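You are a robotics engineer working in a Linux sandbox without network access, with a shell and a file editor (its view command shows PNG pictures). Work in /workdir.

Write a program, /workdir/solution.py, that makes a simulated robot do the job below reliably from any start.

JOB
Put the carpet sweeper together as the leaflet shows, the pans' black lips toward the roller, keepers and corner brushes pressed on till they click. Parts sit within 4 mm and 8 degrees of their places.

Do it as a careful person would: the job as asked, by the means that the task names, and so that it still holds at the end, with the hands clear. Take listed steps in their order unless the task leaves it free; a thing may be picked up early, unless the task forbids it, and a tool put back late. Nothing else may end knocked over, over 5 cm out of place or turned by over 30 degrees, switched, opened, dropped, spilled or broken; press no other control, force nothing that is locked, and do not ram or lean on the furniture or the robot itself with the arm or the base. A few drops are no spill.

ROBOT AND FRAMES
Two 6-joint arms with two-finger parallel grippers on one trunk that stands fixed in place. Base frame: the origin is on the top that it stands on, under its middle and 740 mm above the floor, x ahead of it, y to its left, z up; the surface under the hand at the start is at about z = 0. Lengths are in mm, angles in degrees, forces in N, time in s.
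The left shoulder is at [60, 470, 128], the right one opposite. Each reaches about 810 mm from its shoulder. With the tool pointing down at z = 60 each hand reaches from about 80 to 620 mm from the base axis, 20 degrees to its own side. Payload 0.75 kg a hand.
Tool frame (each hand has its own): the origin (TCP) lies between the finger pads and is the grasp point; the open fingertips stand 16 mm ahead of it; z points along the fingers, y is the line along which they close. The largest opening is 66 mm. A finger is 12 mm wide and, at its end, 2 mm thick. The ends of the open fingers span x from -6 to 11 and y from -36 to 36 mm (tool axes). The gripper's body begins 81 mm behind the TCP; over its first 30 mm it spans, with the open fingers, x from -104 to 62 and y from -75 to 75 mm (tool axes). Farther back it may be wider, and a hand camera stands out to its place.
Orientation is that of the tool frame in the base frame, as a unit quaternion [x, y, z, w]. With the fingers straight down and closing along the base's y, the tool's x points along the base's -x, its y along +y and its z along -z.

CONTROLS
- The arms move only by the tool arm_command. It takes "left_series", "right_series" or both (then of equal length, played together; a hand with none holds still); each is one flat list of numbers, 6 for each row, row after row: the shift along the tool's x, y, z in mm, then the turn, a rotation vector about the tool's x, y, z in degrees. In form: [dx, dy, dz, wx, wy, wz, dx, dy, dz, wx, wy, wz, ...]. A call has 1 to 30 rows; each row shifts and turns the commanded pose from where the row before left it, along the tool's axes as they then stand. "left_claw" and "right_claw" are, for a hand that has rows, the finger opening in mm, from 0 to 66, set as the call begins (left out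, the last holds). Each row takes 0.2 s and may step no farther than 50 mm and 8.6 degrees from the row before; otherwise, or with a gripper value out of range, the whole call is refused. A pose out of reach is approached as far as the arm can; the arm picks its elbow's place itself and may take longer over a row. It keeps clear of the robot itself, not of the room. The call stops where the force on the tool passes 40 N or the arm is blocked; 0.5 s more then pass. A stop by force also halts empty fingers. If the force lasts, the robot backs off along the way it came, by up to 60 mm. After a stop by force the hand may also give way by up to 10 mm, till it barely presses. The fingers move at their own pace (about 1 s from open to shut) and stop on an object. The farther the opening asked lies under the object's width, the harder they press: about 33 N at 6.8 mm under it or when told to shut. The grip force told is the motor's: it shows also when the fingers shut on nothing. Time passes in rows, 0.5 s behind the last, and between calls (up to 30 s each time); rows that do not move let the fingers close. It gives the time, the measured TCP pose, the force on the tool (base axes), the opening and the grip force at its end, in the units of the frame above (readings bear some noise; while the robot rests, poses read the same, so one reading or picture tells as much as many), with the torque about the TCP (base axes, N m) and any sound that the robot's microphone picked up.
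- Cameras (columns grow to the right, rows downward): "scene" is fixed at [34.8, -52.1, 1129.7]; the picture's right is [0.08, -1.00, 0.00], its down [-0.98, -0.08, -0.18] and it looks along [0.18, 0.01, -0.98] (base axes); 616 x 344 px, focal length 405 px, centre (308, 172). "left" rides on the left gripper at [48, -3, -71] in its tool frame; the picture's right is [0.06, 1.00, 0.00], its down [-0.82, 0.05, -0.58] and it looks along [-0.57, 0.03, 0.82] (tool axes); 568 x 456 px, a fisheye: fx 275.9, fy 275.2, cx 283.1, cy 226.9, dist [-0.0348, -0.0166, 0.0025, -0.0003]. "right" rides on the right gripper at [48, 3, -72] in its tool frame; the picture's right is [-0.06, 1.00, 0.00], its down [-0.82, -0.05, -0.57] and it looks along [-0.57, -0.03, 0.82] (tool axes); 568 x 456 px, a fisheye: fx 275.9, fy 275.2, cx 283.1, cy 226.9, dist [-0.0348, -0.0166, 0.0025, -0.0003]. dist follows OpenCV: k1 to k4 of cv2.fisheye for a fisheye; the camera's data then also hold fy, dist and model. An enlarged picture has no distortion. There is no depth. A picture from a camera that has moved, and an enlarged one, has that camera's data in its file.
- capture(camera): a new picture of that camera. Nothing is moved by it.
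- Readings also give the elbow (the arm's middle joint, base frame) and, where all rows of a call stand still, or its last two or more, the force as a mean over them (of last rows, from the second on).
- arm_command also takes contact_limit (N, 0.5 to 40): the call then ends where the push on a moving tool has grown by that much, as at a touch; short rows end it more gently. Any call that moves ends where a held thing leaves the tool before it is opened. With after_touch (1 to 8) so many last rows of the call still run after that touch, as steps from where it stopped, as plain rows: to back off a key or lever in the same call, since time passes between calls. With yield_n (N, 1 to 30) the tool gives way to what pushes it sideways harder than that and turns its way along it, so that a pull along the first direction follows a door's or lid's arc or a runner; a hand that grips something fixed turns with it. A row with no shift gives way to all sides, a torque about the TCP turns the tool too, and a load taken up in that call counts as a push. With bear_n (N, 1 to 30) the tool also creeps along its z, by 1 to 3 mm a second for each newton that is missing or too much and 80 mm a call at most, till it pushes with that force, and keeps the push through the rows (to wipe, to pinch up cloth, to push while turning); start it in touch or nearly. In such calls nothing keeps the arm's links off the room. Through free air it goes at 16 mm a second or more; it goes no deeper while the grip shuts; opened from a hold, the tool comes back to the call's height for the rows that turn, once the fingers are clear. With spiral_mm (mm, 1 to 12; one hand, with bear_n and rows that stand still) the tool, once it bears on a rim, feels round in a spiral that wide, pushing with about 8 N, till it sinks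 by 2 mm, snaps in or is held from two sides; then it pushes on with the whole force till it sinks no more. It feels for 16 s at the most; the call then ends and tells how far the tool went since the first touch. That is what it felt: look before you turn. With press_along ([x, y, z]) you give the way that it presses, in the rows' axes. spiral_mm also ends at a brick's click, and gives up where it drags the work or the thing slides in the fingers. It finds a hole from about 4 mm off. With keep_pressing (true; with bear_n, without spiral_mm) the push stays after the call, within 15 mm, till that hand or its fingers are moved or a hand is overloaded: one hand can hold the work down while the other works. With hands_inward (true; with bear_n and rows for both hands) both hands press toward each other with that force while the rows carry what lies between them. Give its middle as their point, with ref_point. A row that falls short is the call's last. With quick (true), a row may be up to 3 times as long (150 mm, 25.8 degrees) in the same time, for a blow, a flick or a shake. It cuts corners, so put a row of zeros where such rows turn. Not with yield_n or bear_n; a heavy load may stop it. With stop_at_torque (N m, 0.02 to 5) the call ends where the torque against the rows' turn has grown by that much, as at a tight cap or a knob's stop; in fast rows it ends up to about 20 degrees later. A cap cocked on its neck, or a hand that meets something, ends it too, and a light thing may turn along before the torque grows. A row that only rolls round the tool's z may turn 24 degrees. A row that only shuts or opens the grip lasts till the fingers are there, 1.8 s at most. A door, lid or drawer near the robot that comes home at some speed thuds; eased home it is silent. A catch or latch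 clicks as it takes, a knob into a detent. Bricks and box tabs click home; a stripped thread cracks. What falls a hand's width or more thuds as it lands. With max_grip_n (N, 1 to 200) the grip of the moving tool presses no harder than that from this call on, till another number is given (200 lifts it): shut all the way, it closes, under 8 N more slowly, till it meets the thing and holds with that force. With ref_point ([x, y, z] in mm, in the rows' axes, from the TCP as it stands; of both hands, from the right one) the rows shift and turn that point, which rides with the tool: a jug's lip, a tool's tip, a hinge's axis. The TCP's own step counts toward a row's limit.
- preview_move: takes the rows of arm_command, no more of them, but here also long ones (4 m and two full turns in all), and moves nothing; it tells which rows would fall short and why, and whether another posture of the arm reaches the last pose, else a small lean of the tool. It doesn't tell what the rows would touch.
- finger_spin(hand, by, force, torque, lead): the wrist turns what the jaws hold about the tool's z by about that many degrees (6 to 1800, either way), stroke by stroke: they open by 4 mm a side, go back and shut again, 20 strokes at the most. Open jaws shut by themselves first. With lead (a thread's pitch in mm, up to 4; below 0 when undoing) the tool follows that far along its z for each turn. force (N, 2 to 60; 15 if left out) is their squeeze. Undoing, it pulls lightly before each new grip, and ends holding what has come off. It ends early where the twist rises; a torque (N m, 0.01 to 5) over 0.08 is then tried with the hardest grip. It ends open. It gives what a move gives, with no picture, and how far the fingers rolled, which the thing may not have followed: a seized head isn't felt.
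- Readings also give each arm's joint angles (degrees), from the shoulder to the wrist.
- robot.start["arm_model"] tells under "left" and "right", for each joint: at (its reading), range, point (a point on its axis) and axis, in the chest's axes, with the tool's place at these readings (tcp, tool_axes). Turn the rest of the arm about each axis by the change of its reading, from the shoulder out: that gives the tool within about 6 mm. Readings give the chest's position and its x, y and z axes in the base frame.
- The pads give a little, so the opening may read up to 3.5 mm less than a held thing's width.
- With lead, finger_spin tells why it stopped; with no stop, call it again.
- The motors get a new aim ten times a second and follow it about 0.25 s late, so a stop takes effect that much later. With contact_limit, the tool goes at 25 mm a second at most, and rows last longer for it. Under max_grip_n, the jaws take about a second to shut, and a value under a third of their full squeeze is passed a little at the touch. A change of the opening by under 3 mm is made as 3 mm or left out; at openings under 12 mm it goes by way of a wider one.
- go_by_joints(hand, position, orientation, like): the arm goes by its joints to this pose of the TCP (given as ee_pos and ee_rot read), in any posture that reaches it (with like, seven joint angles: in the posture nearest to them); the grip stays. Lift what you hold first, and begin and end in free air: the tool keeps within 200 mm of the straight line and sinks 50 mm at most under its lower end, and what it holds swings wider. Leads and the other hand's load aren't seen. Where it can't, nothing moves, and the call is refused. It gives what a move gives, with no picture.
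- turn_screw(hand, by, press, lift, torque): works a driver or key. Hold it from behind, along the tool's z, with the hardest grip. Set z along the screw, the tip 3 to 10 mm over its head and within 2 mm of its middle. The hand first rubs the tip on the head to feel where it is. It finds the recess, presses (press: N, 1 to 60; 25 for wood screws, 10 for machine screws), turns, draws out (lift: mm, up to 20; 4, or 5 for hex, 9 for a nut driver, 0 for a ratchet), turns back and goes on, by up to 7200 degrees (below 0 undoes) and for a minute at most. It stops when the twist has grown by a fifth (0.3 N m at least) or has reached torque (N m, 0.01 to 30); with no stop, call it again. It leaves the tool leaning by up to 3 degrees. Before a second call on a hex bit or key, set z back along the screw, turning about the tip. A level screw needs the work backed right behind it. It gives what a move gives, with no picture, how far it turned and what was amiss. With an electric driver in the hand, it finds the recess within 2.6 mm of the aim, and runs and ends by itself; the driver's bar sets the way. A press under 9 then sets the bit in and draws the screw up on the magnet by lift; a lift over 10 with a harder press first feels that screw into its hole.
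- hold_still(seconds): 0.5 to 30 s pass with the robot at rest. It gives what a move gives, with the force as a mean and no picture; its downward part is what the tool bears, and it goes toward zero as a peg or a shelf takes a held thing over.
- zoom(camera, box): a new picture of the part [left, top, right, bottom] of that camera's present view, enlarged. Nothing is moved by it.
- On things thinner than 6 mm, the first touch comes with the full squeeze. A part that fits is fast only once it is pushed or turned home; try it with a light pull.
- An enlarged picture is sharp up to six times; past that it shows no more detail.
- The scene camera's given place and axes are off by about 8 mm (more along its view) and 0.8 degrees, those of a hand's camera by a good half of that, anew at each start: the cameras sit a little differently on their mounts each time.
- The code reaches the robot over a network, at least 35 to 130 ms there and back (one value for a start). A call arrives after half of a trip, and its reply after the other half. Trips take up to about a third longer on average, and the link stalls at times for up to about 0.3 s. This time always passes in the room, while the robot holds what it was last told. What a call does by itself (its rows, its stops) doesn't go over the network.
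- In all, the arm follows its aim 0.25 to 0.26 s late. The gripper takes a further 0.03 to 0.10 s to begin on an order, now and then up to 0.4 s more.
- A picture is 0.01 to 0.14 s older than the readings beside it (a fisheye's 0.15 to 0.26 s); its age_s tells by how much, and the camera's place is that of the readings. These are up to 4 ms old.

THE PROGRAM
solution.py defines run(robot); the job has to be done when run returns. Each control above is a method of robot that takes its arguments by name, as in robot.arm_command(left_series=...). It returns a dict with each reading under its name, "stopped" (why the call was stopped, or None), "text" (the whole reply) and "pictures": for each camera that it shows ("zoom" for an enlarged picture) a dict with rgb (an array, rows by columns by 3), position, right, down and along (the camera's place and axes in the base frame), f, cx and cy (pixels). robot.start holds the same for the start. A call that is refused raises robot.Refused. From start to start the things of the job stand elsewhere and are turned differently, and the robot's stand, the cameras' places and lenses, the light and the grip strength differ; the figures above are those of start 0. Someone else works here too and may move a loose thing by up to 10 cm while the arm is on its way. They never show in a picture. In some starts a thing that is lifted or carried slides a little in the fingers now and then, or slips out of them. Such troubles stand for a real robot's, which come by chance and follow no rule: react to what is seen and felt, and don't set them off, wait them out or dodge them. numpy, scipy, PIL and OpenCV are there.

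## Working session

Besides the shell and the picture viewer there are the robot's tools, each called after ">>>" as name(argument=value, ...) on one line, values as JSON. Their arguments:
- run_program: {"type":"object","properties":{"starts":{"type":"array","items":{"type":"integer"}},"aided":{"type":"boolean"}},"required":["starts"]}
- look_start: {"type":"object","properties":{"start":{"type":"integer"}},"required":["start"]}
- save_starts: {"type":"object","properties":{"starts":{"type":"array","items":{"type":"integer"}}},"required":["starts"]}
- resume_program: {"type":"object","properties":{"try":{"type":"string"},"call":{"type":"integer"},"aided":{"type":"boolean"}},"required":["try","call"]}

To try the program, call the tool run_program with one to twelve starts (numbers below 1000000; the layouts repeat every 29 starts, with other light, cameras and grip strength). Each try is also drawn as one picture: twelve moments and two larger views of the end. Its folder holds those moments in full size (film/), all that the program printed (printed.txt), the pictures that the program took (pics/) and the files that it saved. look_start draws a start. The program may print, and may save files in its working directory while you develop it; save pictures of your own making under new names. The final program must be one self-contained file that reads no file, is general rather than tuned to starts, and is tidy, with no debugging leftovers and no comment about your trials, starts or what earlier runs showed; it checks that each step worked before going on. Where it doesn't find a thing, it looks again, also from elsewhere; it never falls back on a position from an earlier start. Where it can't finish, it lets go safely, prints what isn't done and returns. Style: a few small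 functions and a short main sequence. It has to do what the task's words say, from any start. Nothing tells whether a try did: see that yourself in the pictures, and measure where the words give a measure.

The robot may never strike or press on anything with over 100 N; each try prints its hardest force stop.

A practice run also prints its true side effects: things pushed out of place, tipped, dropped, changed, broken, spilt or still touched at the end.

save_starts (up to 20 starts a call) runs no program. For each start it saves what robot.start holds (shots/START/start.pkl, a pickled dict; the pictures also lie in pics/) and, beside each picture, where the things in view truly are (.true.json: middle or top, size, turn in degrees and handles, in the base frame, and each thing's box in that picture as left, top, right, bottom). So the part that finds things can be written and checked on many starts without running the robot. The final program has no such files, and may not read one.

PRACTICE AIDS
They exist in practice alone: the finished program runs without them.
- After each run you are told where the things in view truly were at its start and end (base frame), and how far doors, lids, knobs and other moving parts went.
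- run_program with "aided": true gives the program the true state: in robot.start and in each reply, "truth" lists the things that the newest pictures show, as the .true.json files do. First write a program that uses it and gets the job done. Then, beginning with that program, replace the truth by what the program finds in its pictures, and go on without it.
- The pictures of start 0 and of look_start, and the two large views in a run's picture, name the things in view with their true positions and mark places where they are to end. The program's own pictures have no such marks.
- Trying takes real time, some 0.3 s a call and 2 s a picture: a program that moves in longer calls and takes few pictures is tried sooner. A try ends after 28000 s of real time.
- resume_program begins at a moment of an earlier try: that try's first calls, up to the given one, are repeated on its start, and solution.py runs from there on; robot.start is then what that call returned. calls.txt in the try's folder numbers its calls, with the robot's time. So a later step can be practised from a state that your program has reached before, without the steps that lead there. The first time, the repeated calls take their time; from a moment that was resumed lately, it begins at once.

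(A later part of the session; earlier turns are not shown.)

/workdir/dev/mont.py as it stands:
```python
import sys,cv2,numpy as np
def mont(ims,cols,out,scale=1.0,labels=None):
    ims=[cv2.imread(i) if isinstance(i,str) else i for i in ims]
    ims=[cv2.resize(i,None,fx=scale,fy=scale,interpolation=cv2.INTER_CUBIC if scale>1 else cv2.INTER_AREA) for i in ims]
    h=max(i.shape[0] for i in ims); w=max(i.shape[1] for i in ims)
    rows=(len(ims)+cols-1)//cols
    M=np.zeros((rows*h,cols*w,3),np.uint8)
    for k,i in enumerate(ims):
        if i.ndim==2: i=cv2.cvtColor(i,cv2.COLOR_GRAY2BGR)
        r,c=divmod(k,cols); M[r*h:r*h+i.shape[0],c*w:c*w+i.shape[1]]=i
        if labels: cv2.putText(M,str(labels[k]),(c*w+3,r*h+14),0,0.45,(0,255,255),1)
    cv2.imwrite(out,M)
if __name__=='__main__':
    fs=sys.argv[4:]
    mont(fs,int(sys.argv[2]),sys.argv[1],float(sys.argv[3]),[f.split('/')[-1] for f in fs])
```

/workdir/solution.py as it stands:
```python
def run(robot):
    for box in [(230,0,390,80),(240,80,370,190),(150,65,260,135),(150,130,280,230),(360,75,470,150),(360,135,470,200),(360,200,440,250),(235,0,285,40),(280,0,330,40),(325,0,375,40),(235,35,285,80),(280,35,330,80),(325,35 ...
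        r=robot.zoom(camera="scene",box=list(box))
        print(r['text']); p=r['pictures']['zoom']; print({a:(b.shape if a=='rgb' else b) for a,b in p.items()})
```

View /workdir/out/a.png

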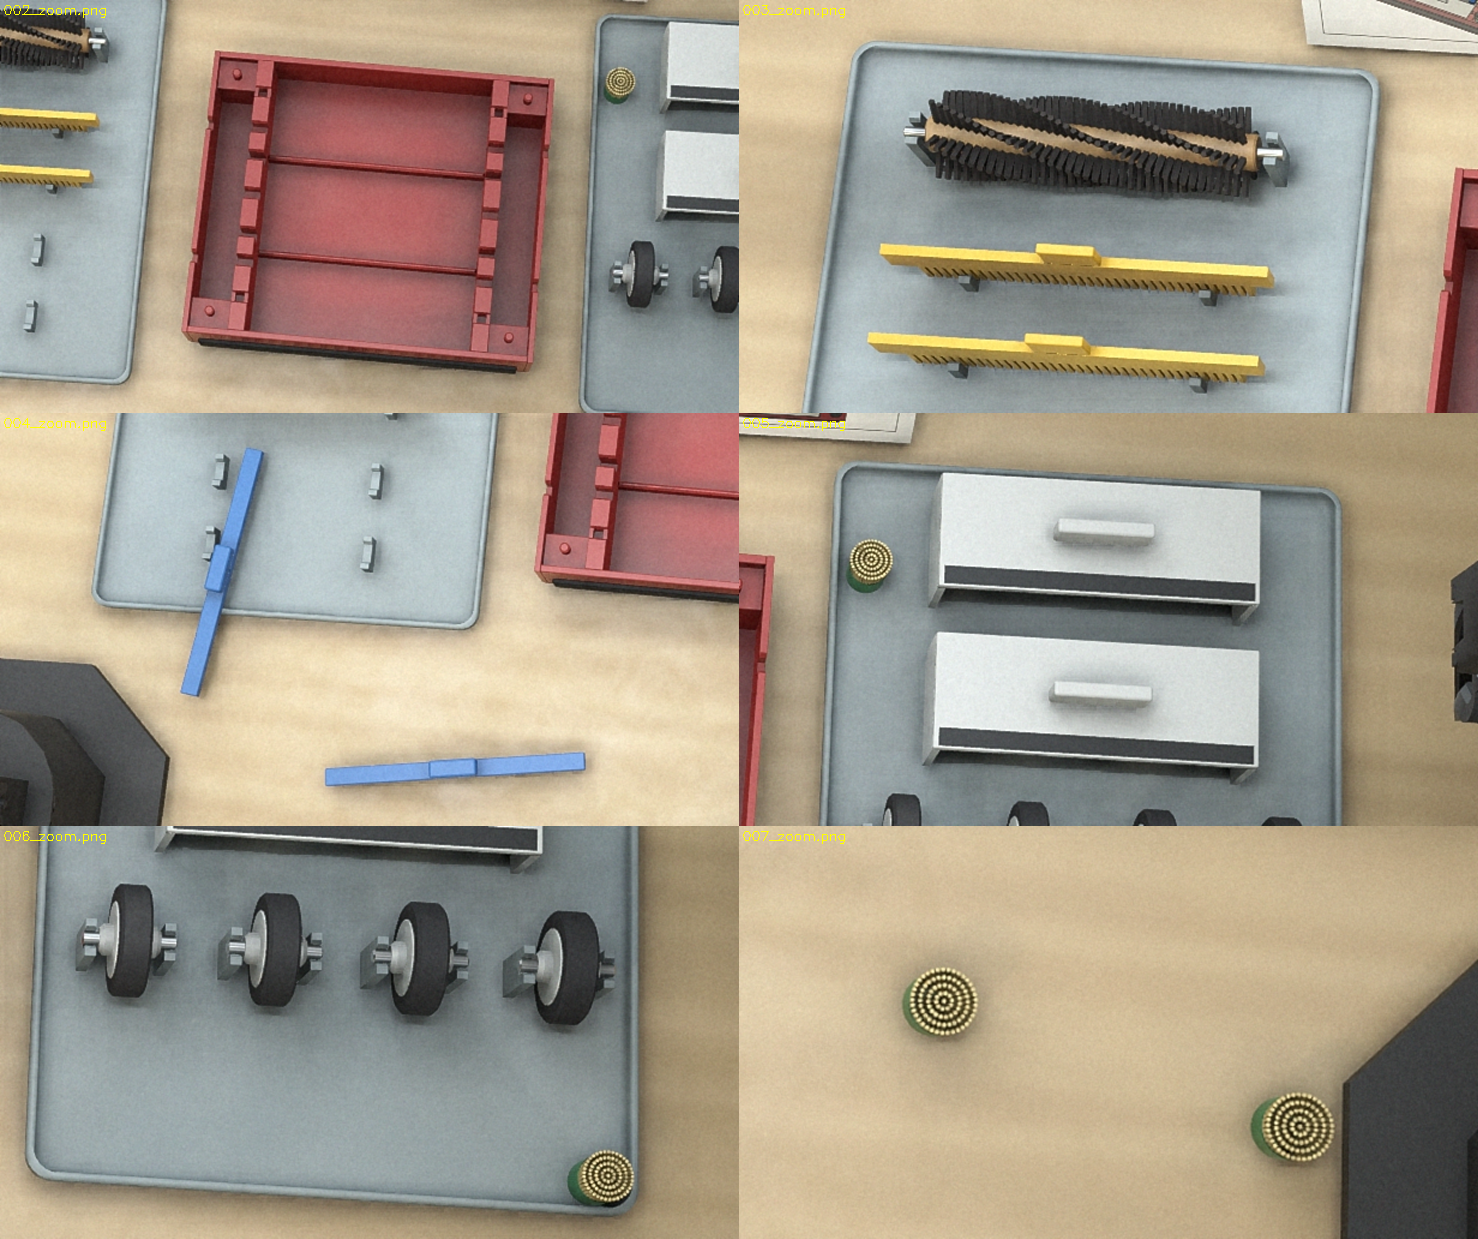

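View /workdir/out/b.png

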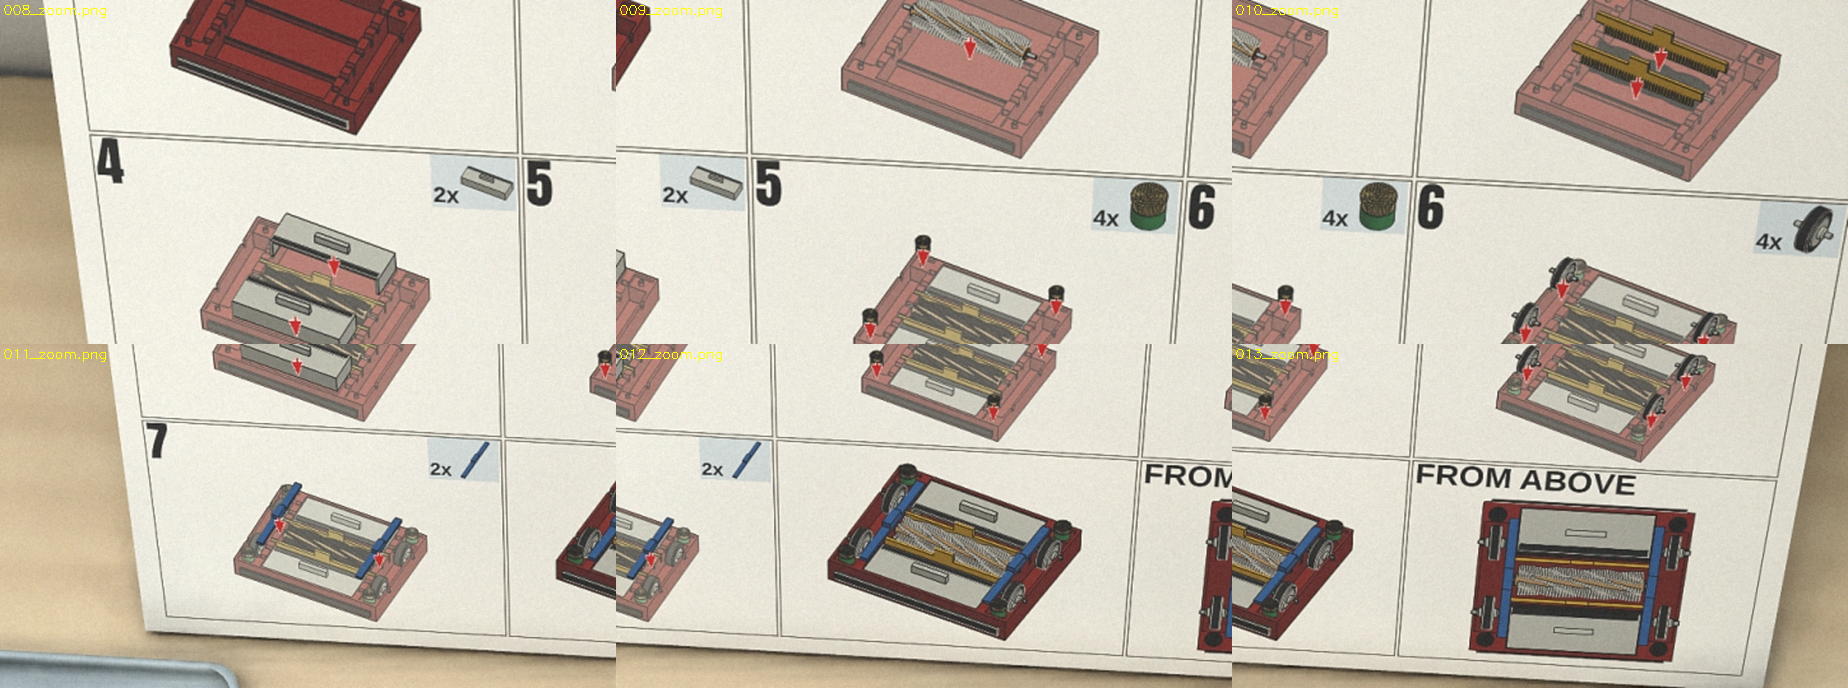

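```bash
cd /workdir; python3 - <<'E'
import sys; sys.path.insert(0,'dev')
from mont import mont
import pickle,cv2,json
ims=[cv2.cvtColor(pickle.load(open(f'shots/{s}/start.pkl','rb'))['pictures']['scene']['rgb'],cv2.COLOR_RGB2BGR) for s in range(40)]
mont(ims[:15],3,'out/a.png',1,list(range(15)))
mont(ims[15:30],3,'out/b.png',1,list(range(15,30)))
for s in range(20,32):
    t=json.load(open(f'shots/{s}/pics/000_scene.true.json'))['things']
    st=pickle.load(open(f'shots/{s}/start.pkl','rb'))
    print('---',s,st['left_ee_pos'],st['right_ee_pos'],st['pictures']['scene']['position'],st['pictures']['scene']['f'])
    t.sort(key=lambda x:x['name'])
    print('; '.join(f"{x['name'].split()[-1]} {[int(v) for v in x['centre']]} {int(x['yaw'])}" for x in t))
E
```

```text
--- 20 [394.2, 468.7, 201.8] [304.7, -287.6, 328.4] [  79.5   63.7 1157.3] 388.0
keeper [293, 293, 18] -3; keeper [167, 221, 14] 118; roller [458, 284, 29] -93; housing [361, -12, 24] -85; brush [94, -9, 12] 145; brush [97, -184, 12] -179; brush [224, -316, 16] 127; brush [250, -221, 16] -152; pan [475, -310, 30] -90; pan [388, -310, 30] -90; comb [393, 288, 31] -93; comb [348, 290, 31] -93; wheel [309, -214, 31] -90; wheel [309, -278, 31] -90; wheel [309, -342, 31] -90; wheel [309, -406, 31] -90
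--- 21 [347.4, 59.4, 216.8] [337.7, -246.1, 220.3] [ -81.5  263.7 1446. ] 472.6
keeper [57, 167, 12] 165; keeper [256, 389, 15] -146; roller [467, 300, 29] -90; housing [334, 0, 24] -92; brush [45, -289, 12] -132; brush [139, 16, 12] 85; brush [105, -66, 12] -174; brush [75, -132, 12] 157; pan [475, -310, 30] -90; pan [388, -310, 30] -90; comb [403, 300, 31] -90; comb [358, 300, 31] -90; wheel [309, -214, 31] -90; wheel [309, -278, 31] -90; wheel [309, -342, 31] -90; wheel [309, -406, 31] -90
--- 22 [286.9, 22.8, 217.3] [355.3, -292.4, 220.3] [  95.7  -91.1 1116.8] 456.4
keeper [191, 317, 14] -161; keeper [273, 258, 16] 179; roller [467, 300, 29] -90; housing [325, -12, 24] -85; brush [119, -69, 12] -39; brush [565, -263, 12] -139; brush [299, -503, 12] 52; brush [572, -332, 12] 161; pan [475, -310, 30] -90; pan [388, -310, 30] -90; comb [403, 300, 31] -90; comb [358, 300, 31] -90; wheel [309, -214, 31] -90; wheel [309, -278, 31] -90; wheel [309, -342, 31] -90; wheel [309, -406, 31] -90
--- 23 [348.8, 54.0, 237.0] [327.5, -326.5, 246.7] [  -9.    91.5 1143.9] 445.7
keeper [303, 350, 18] 0; keeper [123, 214, 12] 28; roller [467, 350, 29] -90; housing [352, 45, 24] -98; brush [125, -197, 12] -82; brush [76, -73, 12] 10; brush [240, -337, 16] -179; brush [204, -441, 12] -109; pan [475, -260, 30] -90; pan [388, -260, 30] -90; comb [403, 350, 31] -90; comb [358, 350, 31] -90; wheel [309, -164, 31] -90; wheel [309, -228, 31] -90; wheel [309, -292, 31] -90; wheel [309, -356, 31] -90
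--- 24 [396.2, 469.4, 286.3] [315.0, -328.0, 293.2] [-116.8  474.6  958.1] 392.0
keeper [303, 200, 18] 0; keeper [193, 189, 14] 30; roller [467, 200, 29] -90; housing [320, -113, 24] -89; brush [481, -122, 12] 18; brush [304, -636, 12] -169; brush [450, -514, 16] -10; brush [158, -582, 12] -124; pan [450, -397, 30] -89; pan [540, -463, 26] 93; comb [403, 200, 31] -90; comb [358, 200, 31] -90; wheel [282, -304, 31] -89; wheel [283, -368, 31] -89; wheel [284, -432, 31] -89; wheel [285, -496, 31] -89
--- 25 [280.9, 65.9, 262.3] [337.0, -247.5, 269.0] [-557.4 1299.6 1039. ] 472.6
keeper [119, 126, 12] 173; keeper [249, 450, 15] 161; roller [417, 350, 29] -90; housing [291, 47, 24] -92; brush [140, -41, 12] 153; brush [440, 44, 12] 15; brush [27, -226, 12] -136; brush [321, -424, 12] -156; pan [425, -260, 30] -90; pan [338, -260, 30] -90; comb [353, 350, 31] -90; comb [308, 350, 31] -90; wheel [259, -164, 31] -90; wheel [259, -228, 31] -90; wheel [259, -292, 31] -90; wheel [259, -356, 31] -90
--- 26 [394.4, 468.5, 202.0] [356.9, -471.5, 329.0] [-250.4 -103.3 1398.3] 472.6
keeper [272, 368, 16] 175; keeper [109, 66, 12] -169; roller [412, 366, 29] -89; housing [292, 26, 24] -91; brush [74, -105, 12] -34; brush [367, -470, 12] 148; brush [446, -87, 12] 117; brush [262, -479, 12] -23; pan [425, -260, 30] -90; pan [338, -260, 30] -90; comb [347, 365, 31] -89; comb [302, 365, 31] -89; wheel [259, -164, 31] -90; wheel [259, -228, 31] -90; wheel [259, -292, 31] -90; wheel [259, -356, 31] -90
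--- 27 [394.2, 470.2, 202.0] [356.6, -482.6, 321.3] [ -10.    61.6 1186.6] 377.4
keeper [107, 248, 12] -7; keeper [173, 113, 14] -81; roller [467, 200, 29] -90; housing [325, -114, 24] -94; brush [96, -166, 12] 145; brush [236, -611, 12] 167; brush [305, -600, 12] 44; brush [479, -562, 12] 61; pan [475, -410, 30] -90; pan [388, -410, 30] -90; comb [403, 200, 31] -90; comb [358, 200, 31] -90; wheel [309, -314, 31] -90; wheel [309, -378, 31] -90; wheel [309, -442, 31] -90; wheel [309, -506, 31] -90
--- 28 [344.1, 74.3, 217.4] [392.5, -258.3, 219.1] [ -93.2  362.1 1396.4] 472.6
keeper [170, 351, 6] 175; keeper [251, 350, 18] 0; roller [468, 350, 29] -90; housing [335, 48, 24] -94; brush [241, -193, 16] -33; brush [102, -135, 12] -127; brush [343, -455, 12] -148; brush [603, -237, 12] 123; pan [475, -260, 30] -90; pan [388, -260, 30] -90; comb [403, 350, 31] -90; comb [358, 350, 31] -90; wheel [309, -164, 31] -90; wheel [309, -228, 31] -90; wheel [309, -292, 31] -90; wheel [309, -356, 31] -90
--- 29 [287.3, -6.5, 216.7] [292.2, -378.5, 247.6] [  89.  -209.8 1092.6] 340.9
keeper [107, 170, 12] 7; keeper [232, 344, 15] 82; roller [467, 300, 29] -90; housing [347, -9, 24] -91; brush [119, -230, 12] -152; brush [218, -426, 16] -1; brush [461, -194, 16] 106; brush [86, -348, 12] 110; pan [475, -310, 30] -90; pan [388, -310, 30] -90; comb [403, 300, 31] -90; comb [358, 300, 31] -90; wheel [309, -214, 31] -90; wheel [309, -278, 31] -90; wheel [309, -342, 31] -90; wheel [309, -406, 31] -90
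--- 30 [287.4, -4.5, 216.4] [306.8, -285.1, 326.8] [ -83.5  -34.7 1058.1] 435.4
keeper [549, 315, 14] -152; keeper [109, -34, 12] 8; roller [460, 320, 29] -93; housing [341, 15, 24] -89; brush [192, -102, 12] 31; brush [171, -287, 12] 175; brush [118, -192, 12] -124; brush [225, -214, 16] -71; pan [475, -310, 30] -90; pan [388, -310, 30] -90; comb [396, 324, 31] -93; comb [351, 326, 31] -93; wheel [309, -214, 31] -90; wheel [309, -278, 31] -90; wheel [309, -342, 31] -90; wheel [309, -406, 31] -90
--- 31 [287.8, 3.2, 216.9] [322.0, -267.5, 293.9] [-250.7  -47.6 1386.8] 472.6
keeper [207, 187, 15] -90; keeper [66, 299, 12] -7; roller [467, 300, 29] -90; housing [332, 2, 24] -91; brush [314, -480, 12] -22; brush [486, -68, 12] -156; brush [156, -197, 12] -84; brush [217, -383, 16] 61; pan [476, -341, 30] -91; pan [35, -261, 26] 107; comb [403, 300, 31] -90; comb [358, 300, 31] -90; wheel [309, -214, 31] -90; wheel [309, -278, 31] -90; wheel [309, -342, 31] -90; wheel [309, -406, 31] -90
```

View /workdir/out/a.png

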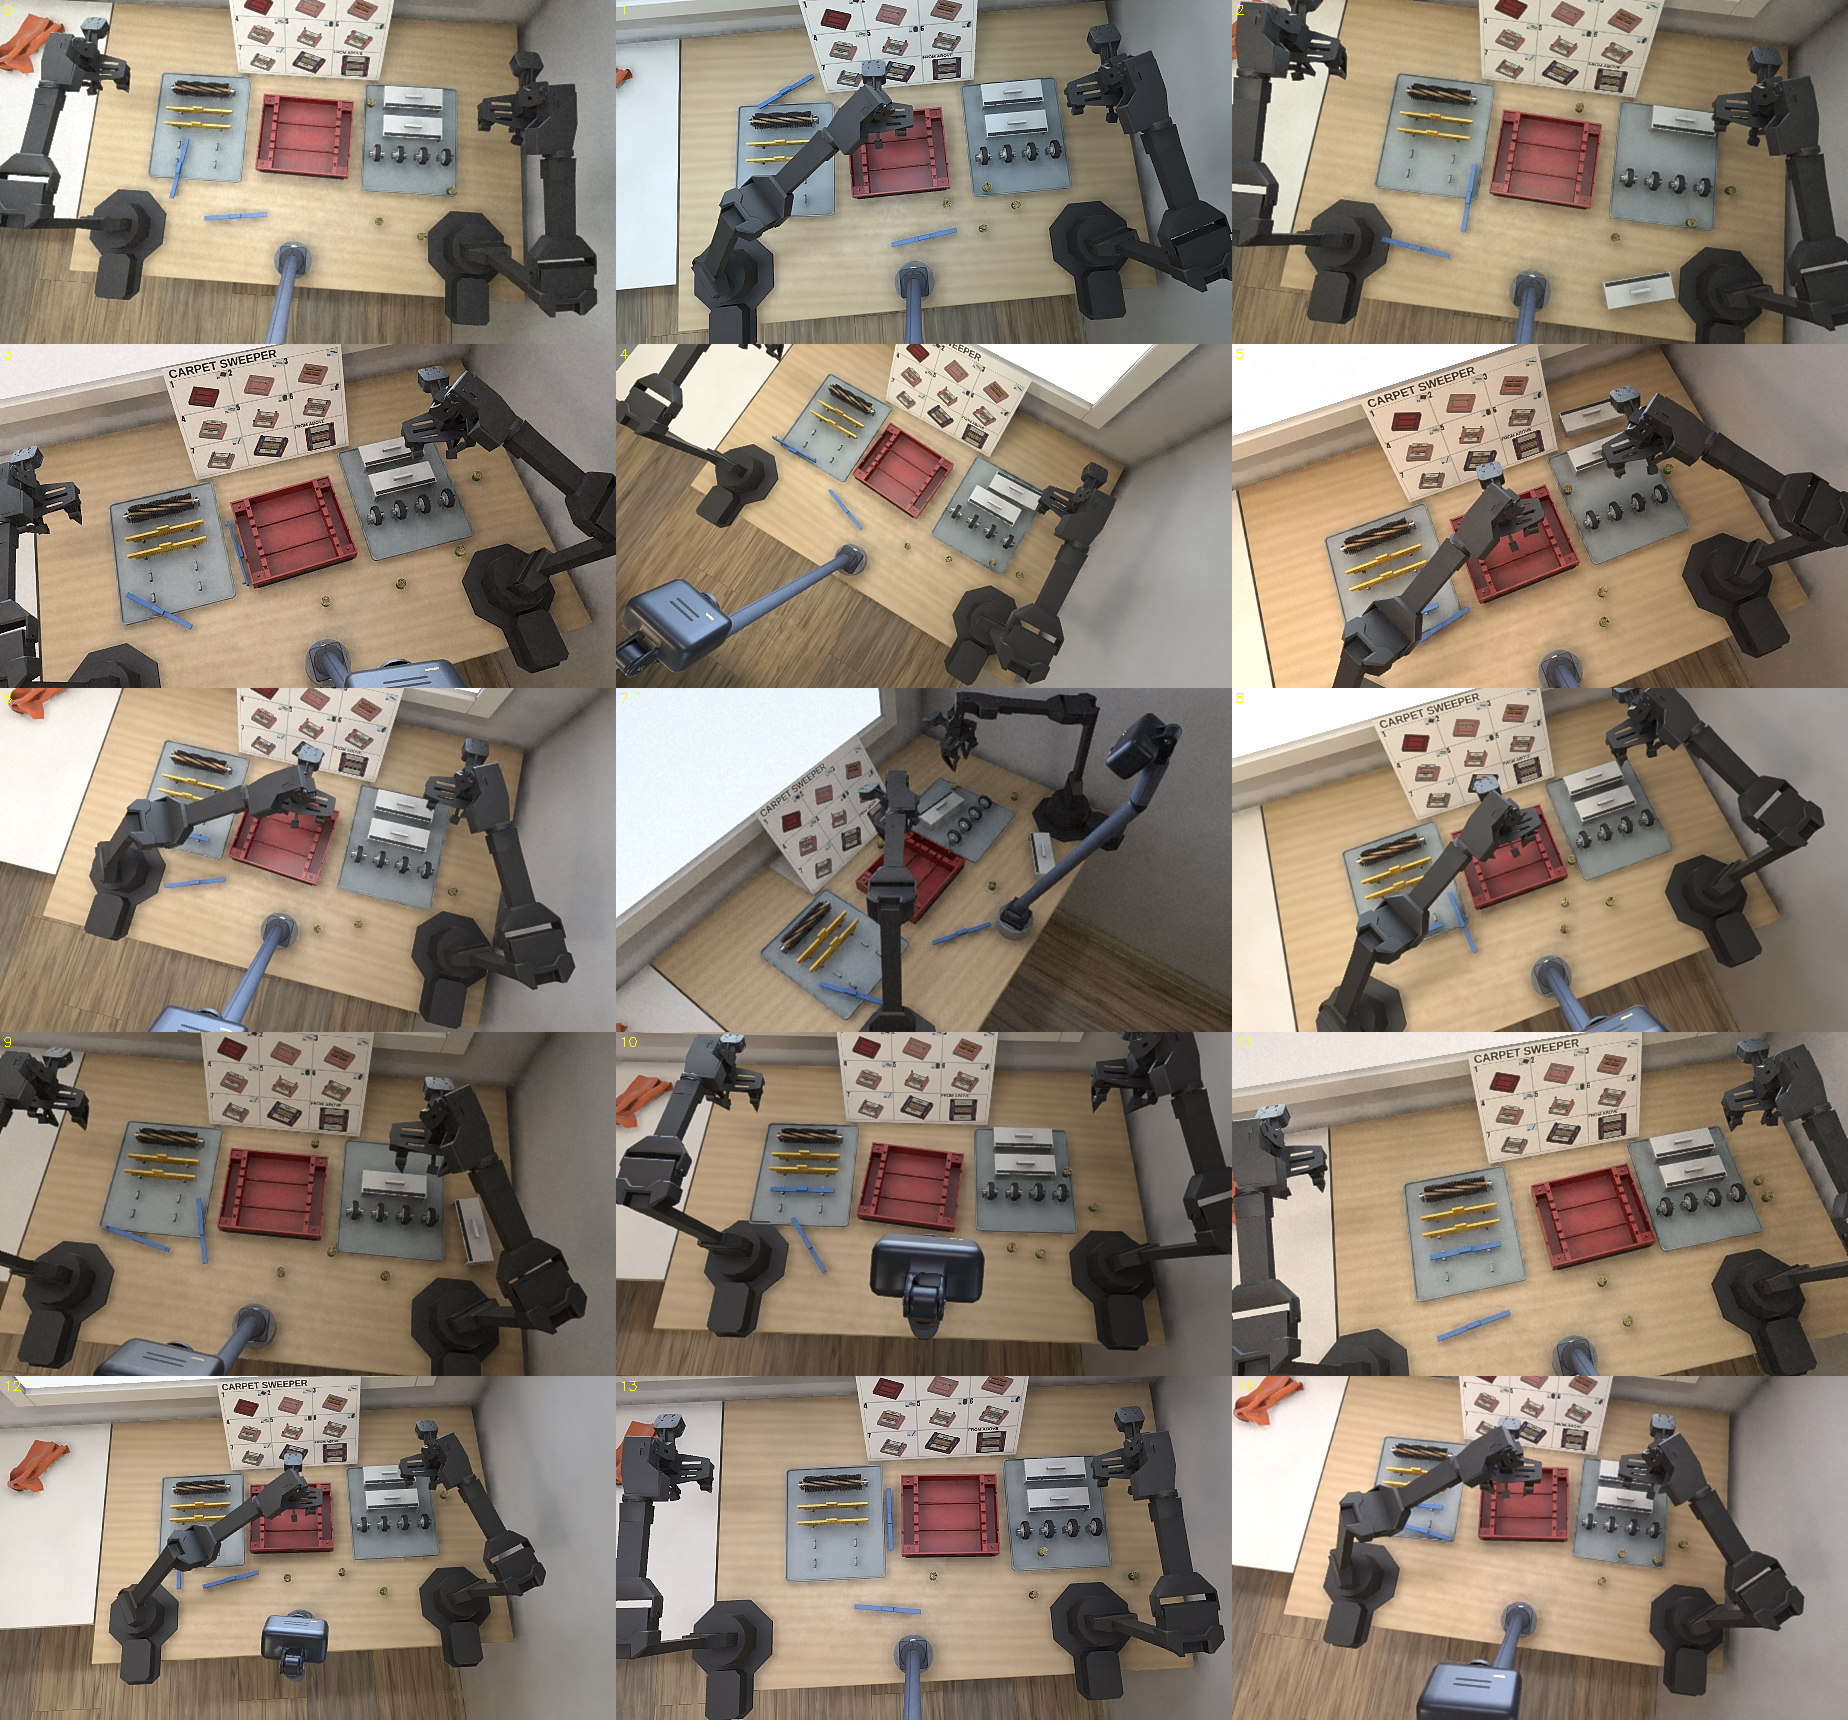

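View /workdir/out/b.png

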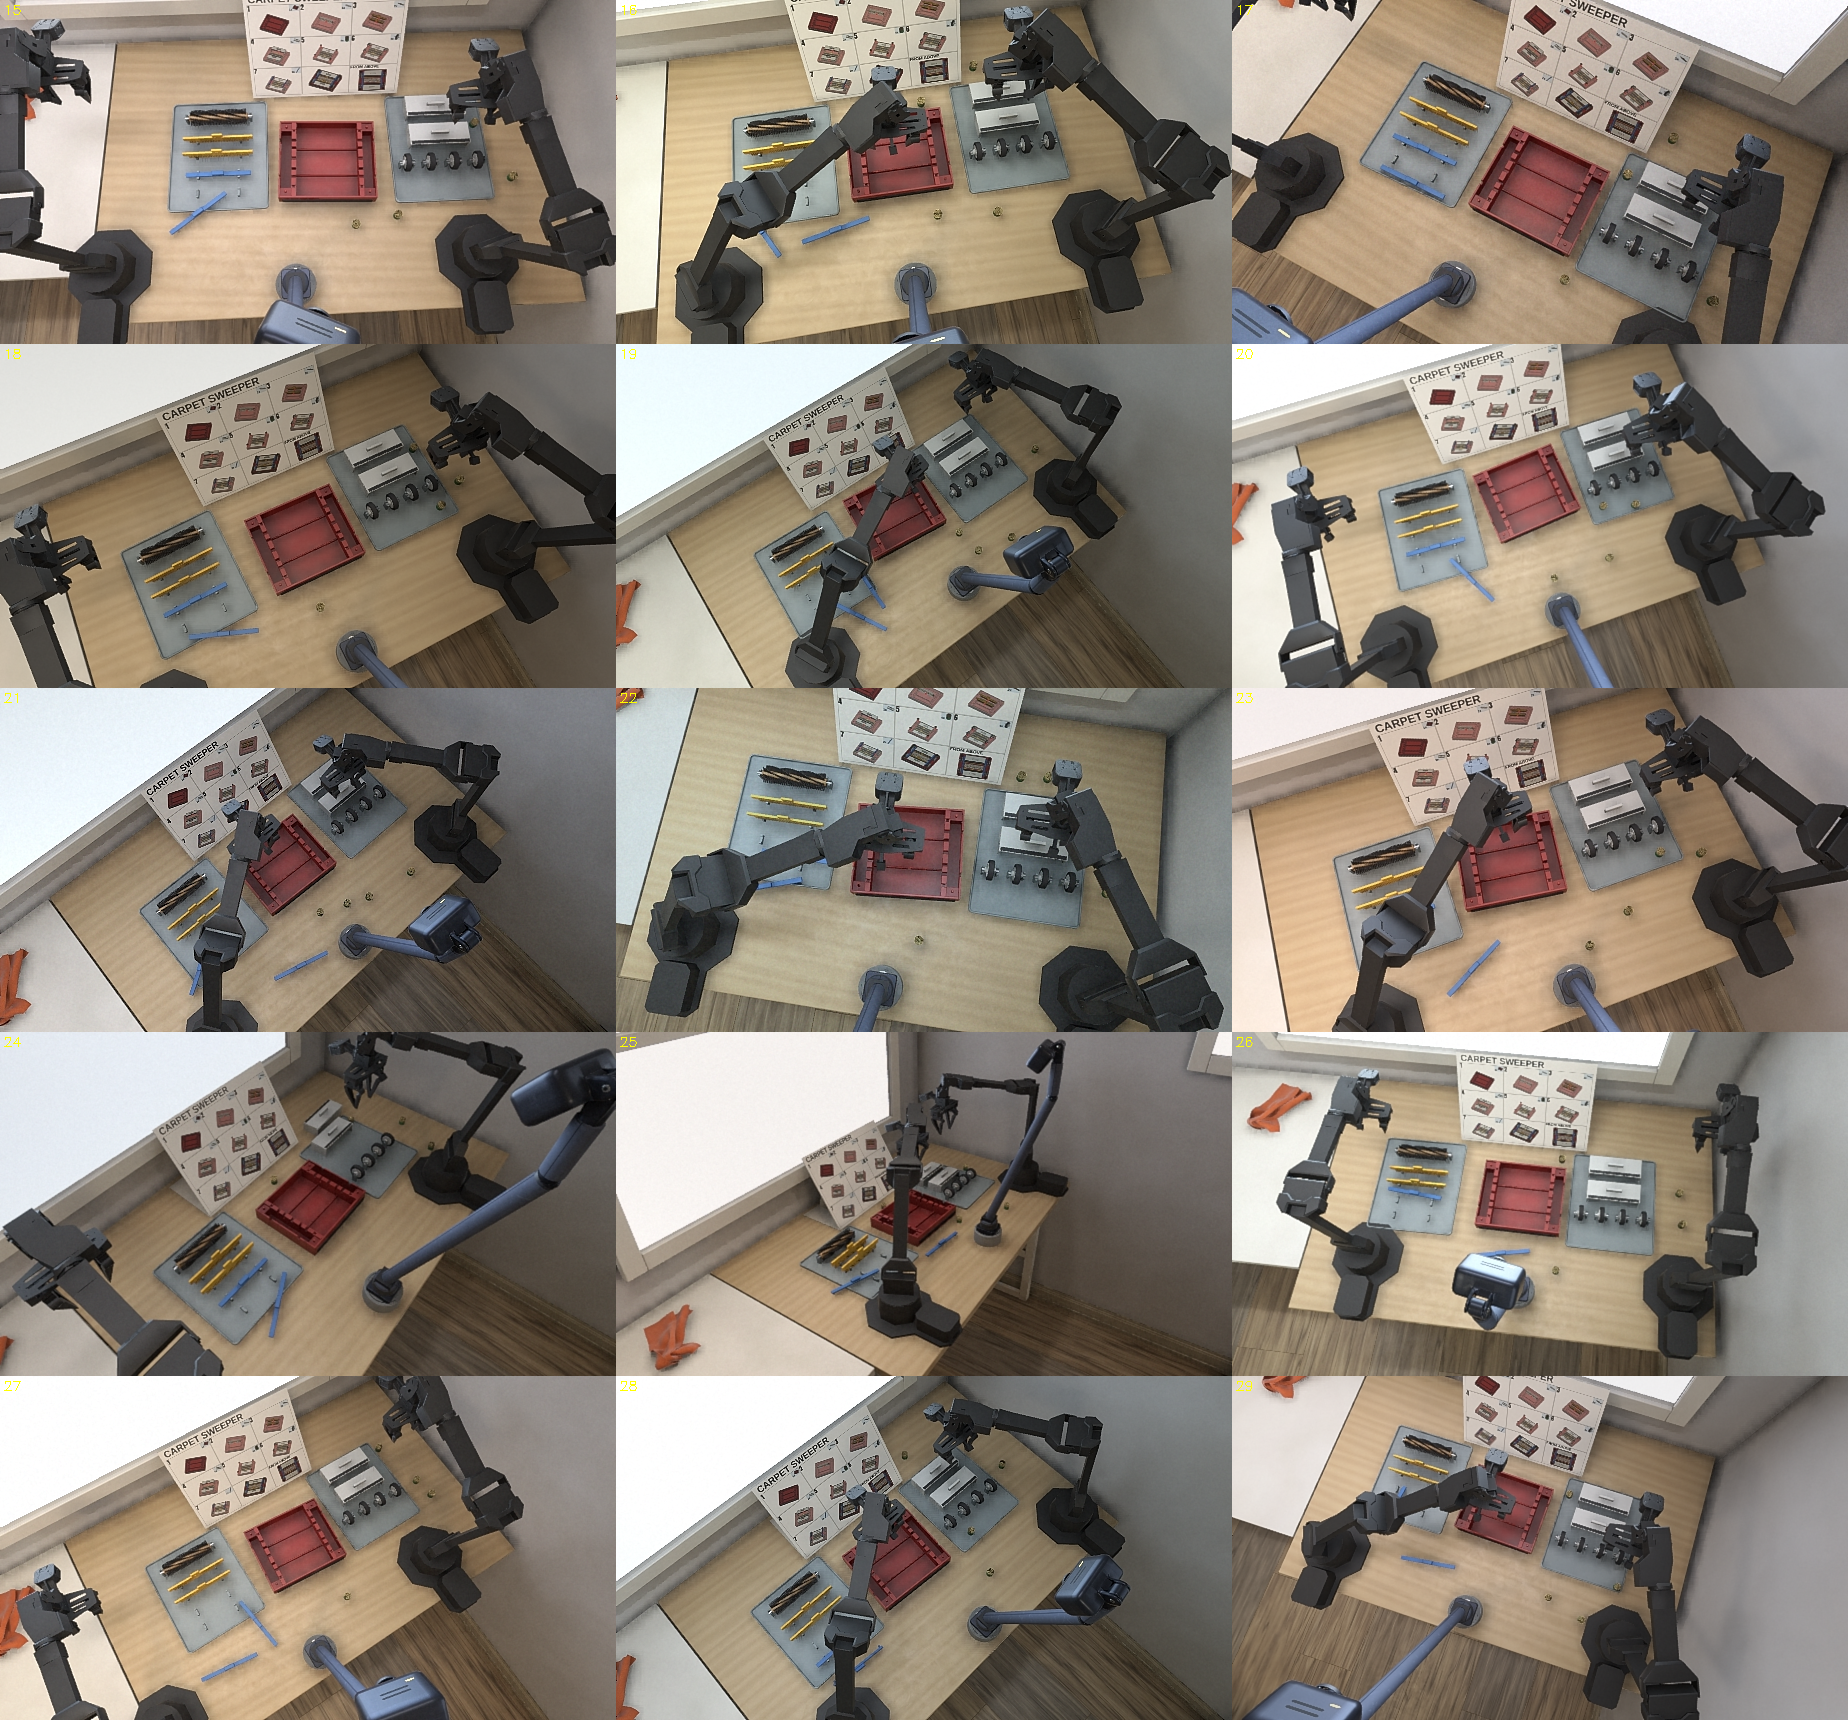

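```bash
cd /workdir; cat > dev/base0.py <<'E'
import numpy as np, pickle, time, os
from scipy.spatial.transform import Rotation as Rot
def down(yaw=0.):
    return Rot.from_euler('z',yaw,degrees=True).as_matrix()@np.diag([-1.,1,-1])
class B:
    def __init__(s,robot):
        s.r=robot; s.last=robot.start; s.log=[]
    def pose(s,h):
        return np.array(s.last[h+'_ee_pos']),Rot.from_quat(s.last[h+'_ee_rot']).as_matrix()
    def rows(s,p0,R0,p1,R1,step=30,rstep=7):
        w=Rot.from_matrix(R0.T@R1).as_rotvec()
        n=int(max(1,np.ceil(np.linalg.norm(p1-p0)/step),np.ceil(np.degrees(np.linalg.norm(w))/rstep)))
        out=[];R=R0
        for i in range(n):
            out+=list(R.T@(p1-p0)/n)+list(np.degrees(w)/n)
            R=R@Rot.from_rotvec(w/n).as_matrix()
        return [float(v) for v in out]
    def call(s,name,**k):
        r=getattr(s.r,name)(**k)
        if 'left_ee_pos' in r: s.last=r
        s.log.append((name,k,r)); return r
    def go(s,h,p,R,**k):
        p0,R0=s.pose(h)
        r=s.call('arm_command',**{h+'_series':s.rows(p0,R0,np.array(p,float),R)},**k)
        p1,R1=s.pose(h)
        print('go',h,p,'err',(p1-p).round(1),np.degrees(Rot.from_matrix(R1@R.T).as_rotvec()).round(1),'F',r[h+'_force'],r['stopped'],r['time'],list(r['pictures']))
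        return r
    def save(s):
        pickle.dump(s.log,open('log.pkl','wb'))
E
cat dev/base0.py > solution.py; cat >> solution.py <<'E'
def run(robot):
    print(os.getcwd(), os.listdir('.'), os.path.exists('/workdir/dev'), os.cpu_count(), dir(robot))
    b=B(robot)
    r=b.go('left',[330,100,200],down(0)); print(r['text']); print(r.keys())
    for i in range(3):
        r=b.call('arm_command',left_series=[0]*6); print(r['left_ee_pos'],r['left_ee_rot'],r['time'])
    for d in [[1,0,0]]*5+[[-1,0,0]]*5+[[0,1,0]]*5+[[0,-1,0]]*5+[[0,0,1]]*5+[[0,0,-1]]*5:
        r=b.call('arm_command',left_series=d+[0]*3); print(d,r['left_ee_pos'],r['left_ee_rot'],r['left_force'],r['time'])
    t=time.time(); r=b.call('capture',camera='left'); print(r['text'],r.keys(),time.time()-t)
    r=b.call('zoom',camera='left',box=[100,50,468,400]); print(r['text'],{a:(b.shape if a=='rgb' else b) for a,b in r['pictures']['zoom'].items()})
    r=b.call('zoom',camera='left',box=[0,0,200,160]); print(r['text'],{a:(b.shape if a=='rgb' else b) for a,b in r['pictures']['zoom'].items()})
    r=b.call('zoom',camera='left',box=[0,0,568,456]); print(r['text'],{a:(b.shape if a=='rgb' else b) for a,b in r['pictures']['zoom'].items()})
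    p,R=b.pose('left')
    r=b.call('preview_move',left_series=[0,-300,0,0,0,0]); print(r)
    r=b.call('preview_move',left_series=[0,-30,0,0,0,0]); print(r)
    b.go('left',[290,100,110],down(0))
    b.call('capture',camera='left')
    b.go('left',[330,20,110],down(-90),left_claw=5)
    b.call('capture',camera='left')
    b.save()
E
```

```text
(no output)
```

>>> run_program(starts=[0], aided=true)

```text
start 0: the program ran to its end; ended at 36 s after 44 calls; force stops 0; side effects: none; picture: runs/005_start0/film.png
truly, at the start (base frame, mm): carpet sweeper housing middle [347.0, -9.0, 24.0], turned -91.0 degrees; brush roller middle [467.0, 300.0, 29.0], turned -90.0 degrees; sweeper comb middle [403.0, 300.0, 31.0], turned -90.0 degrees; dust pan middle [475.0, -310.0, 30.0], turned -90.0 degrees; sweeper wheel middle [309.0, -214.0, 31.0], turned -90.0 degrees; sweeper wheel middle [309.0, -278.0, 31.0], turned -90.0 degrees; sweeper comb middle [358.0, 300.0, 31.0], turned -90.0 degrees; dust pan middle [388.0, -310.0, 30.0], turned -90.0 degrees; sweeper wheel middle [309.0, -342.0, 31.0], turned -90.0 degrees; sweeper wheel middle [309.0, -406.0, 31.0], turned -90.0 degrees; axle keeper middle [107.0, 170.0, 12.0], turned 7.0 degrees; corner brush middle [119.0, -230.0, 12.0], turned -152.0 degrees; corner brush middle [218.0, -426.0, 16.0], turned -1.0 degrees; axle keeper middle [232.0, 344.0, 15.0], turned 82.0 degrees; corner brush middle [461.0, -194.0, 16.0], turned 106.0 degrees; corner brush middle [86.0, -348.0, 12.0], turned 110.0 degrees
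truly, at the end (base frame, mm): carpet sweeper housing middle [303.0, 24.0, 24.0], turned -90.0 degrees; brush roller middle [467.0, 300.0, 29.0], turned -90.0 degrees; sweeper comb middle [403.0, 300.0, 31.0], turned -90.0 degrees; dust pan middle [475.0, -310.0, 30.0], turned -90.0 degrees; sweeper wheel middle [309.0, -214.0, 31.0], turned -90.0 degrees; sweeper wheel middle [309.0, -278.0, 31.0], turned -90.0 degrees; sweeper comb middle [358.0, 300.0, 31.0], turned -90.0 degrees; dust pan middle [388.0, -310.0, 30.0], turned -90.0 degrees; sweeper wheel middle [309.0, -342.0, 31.0], turned -90.0 degrees; sweeper wheel middle [309.0, -406.0, 31.0], turned -90.0 degrees; axle keeper middle [107.0, 170.0, 12.0], turned 7.0 degrees; corner brush middle [119.0, -230.0, 12.0], turned -152.0 degrees; corner brush middle [218.0, -426.0, 16.0], turned -1.0 degrees; axle keeper middle [232.0, 344.0, 15.0], turned 82.0 degrees; corner brush middle [461.0, -194.0, 16.0], turned 106.0 degrees; corner brush middle [86.0, -348.0, 12.0], turned 110.0 degrees
: 'every row is in reach', 'every row is in reach': '', 'truth': [{'name': 'carpet sweeper housing', 'centre': [347.0, -9.0, 24.0], 'size': [260.0, 228.0, 47.0], 'yaw': -91.0, 'tilt': 0, 'foot_top_z': [0.0, 47.0]}, {'name': 'brush roller', 'centre': [467.0, 300.0, 29.0], 'size': [190.0, 43.0, 43.0], 'yaw': -90.0, 'tilt': 11, 'foot_top_z': [4.0, 54.0]}, {'name': 'sweeper comb', 'centre': [403.0, 300.0, 31.0], 'size': [190.0, 5.0, 49.0], 'yaw': -90.0, 'tilt': 0, 'foot_top_z': [6.0, 55.0]}, {'name': 'dust pan', 'centre': [475.0, -310.0, 30.0], 'size': [165.0, 62.0, 52.0], 'yaw': -90.0, 'tilt': 0, 'foot_top_z': [4.0, 56.0]}, {'name': 'sweeper wheel', 'centre': [309.0, -214.0, 31.0], 'size': [42.0, 50.0, 50.0], 'yaw': -90.0, 'tilt':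 11, 'foot_top_z': [2.0, 60.0]}, {'name': 'sweeper wheel', 'centre': [309.0, -278.0, 31.0], 'size': [42.0, 50.0, 50.0], 'yaw': -90.0, 'tilt': 11, 'foot_top_z': [2.0, 60.0]}, {'name': 'sweeper comb', 'centre': [358.0, 300.0, 31.0], 'size': [190.0, 5.0, 49.0], 'yaw': -90.0, 'tilt': 0, 'foot_top_z': [6.0, 55.0]}, {'name': 'dust pan', 'centre': [388.0, -310.0, 30.0], 'size': [165.0, 62.0, 52.0], 'yaw': -90.0, 'tilt': 0, 'foot_top_z': [4.0, 56.0]}, {'name': 'sweeper wheel', 'centre': [309.0, -342.0, 31.0], 'size': [42.0, 50.0, 50.0], 'yaw': -90.0, 'tilt': 11, 'foot_top_z': [2.0, 60.0]}, {'name': 'sweeper wheel', 'centre': [309.0, -406.0, 31.0], 'size': [42.0, 50.0, 50.0], 'yaw': -90.0, 'tilt': 11, 'foot_top_z': [2.0, 60.0]}, {'name': 'axle keeper', 'centre': [107.0, 170.0, 12.0], 'size': [12.0, 176.0, 23.0], 'yaw': 7.0, 'tilt': 0, 'foot_top_z': [0.0, 23.0]}, {'name': 'corner brush', 'centre': [119.0, -230.0, 12.0], 'size': [23.0, 23.0, 23.0], 'yaw': -152.0, 'tilt': 0, 'foot_top_z': [0.0, 23.0]}, {'name': 'corner brush', 'centre': [218.0, -426.0, 16.0], 'size': [23.0, 23.0, 23.0], 'yaw': -1.0, 'tilt': 0, 'foot_top_z': [4.0, 27.0]}, {'name': 'axle keeper', 'centre': [232.0, 344.0, 15.0], 'size': [12.0, 176.0, 23.0], 'yaw': 82.0, 'tilt': 1, 'foot_top_z': [2.0, 27.0]}, {'name': 'corner brush', 'centre': [461.0, -194.0, 16.0], 'size': [23.0, 23.0, 23.0], 'yaw': 106.0, 'tilt': 0, 'foot_top_z': [4.0, 27.0]}, {'name': 'corner brush', 'centre': [86.0, -348.0, 12.0], 'size': [23.0, 23.0, 23.0], 'yaw': 110.0, 'tilt': 0, 'foot_top_z': [0.0, 23.0]}], 'pictures': {}}
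go left [290, 100, 110] err [ 2.7 -1.3 -4.4] [ 0.6 -0.1  0. ] F [1.6, -2.8, 0.0] None 32.2 []
go left [330, 20, 110] err [-0.8  1.5  5.9] [-0.8 -0.   0.6] F [-2.4, 4.9, -0.4] None 35.6 []
```

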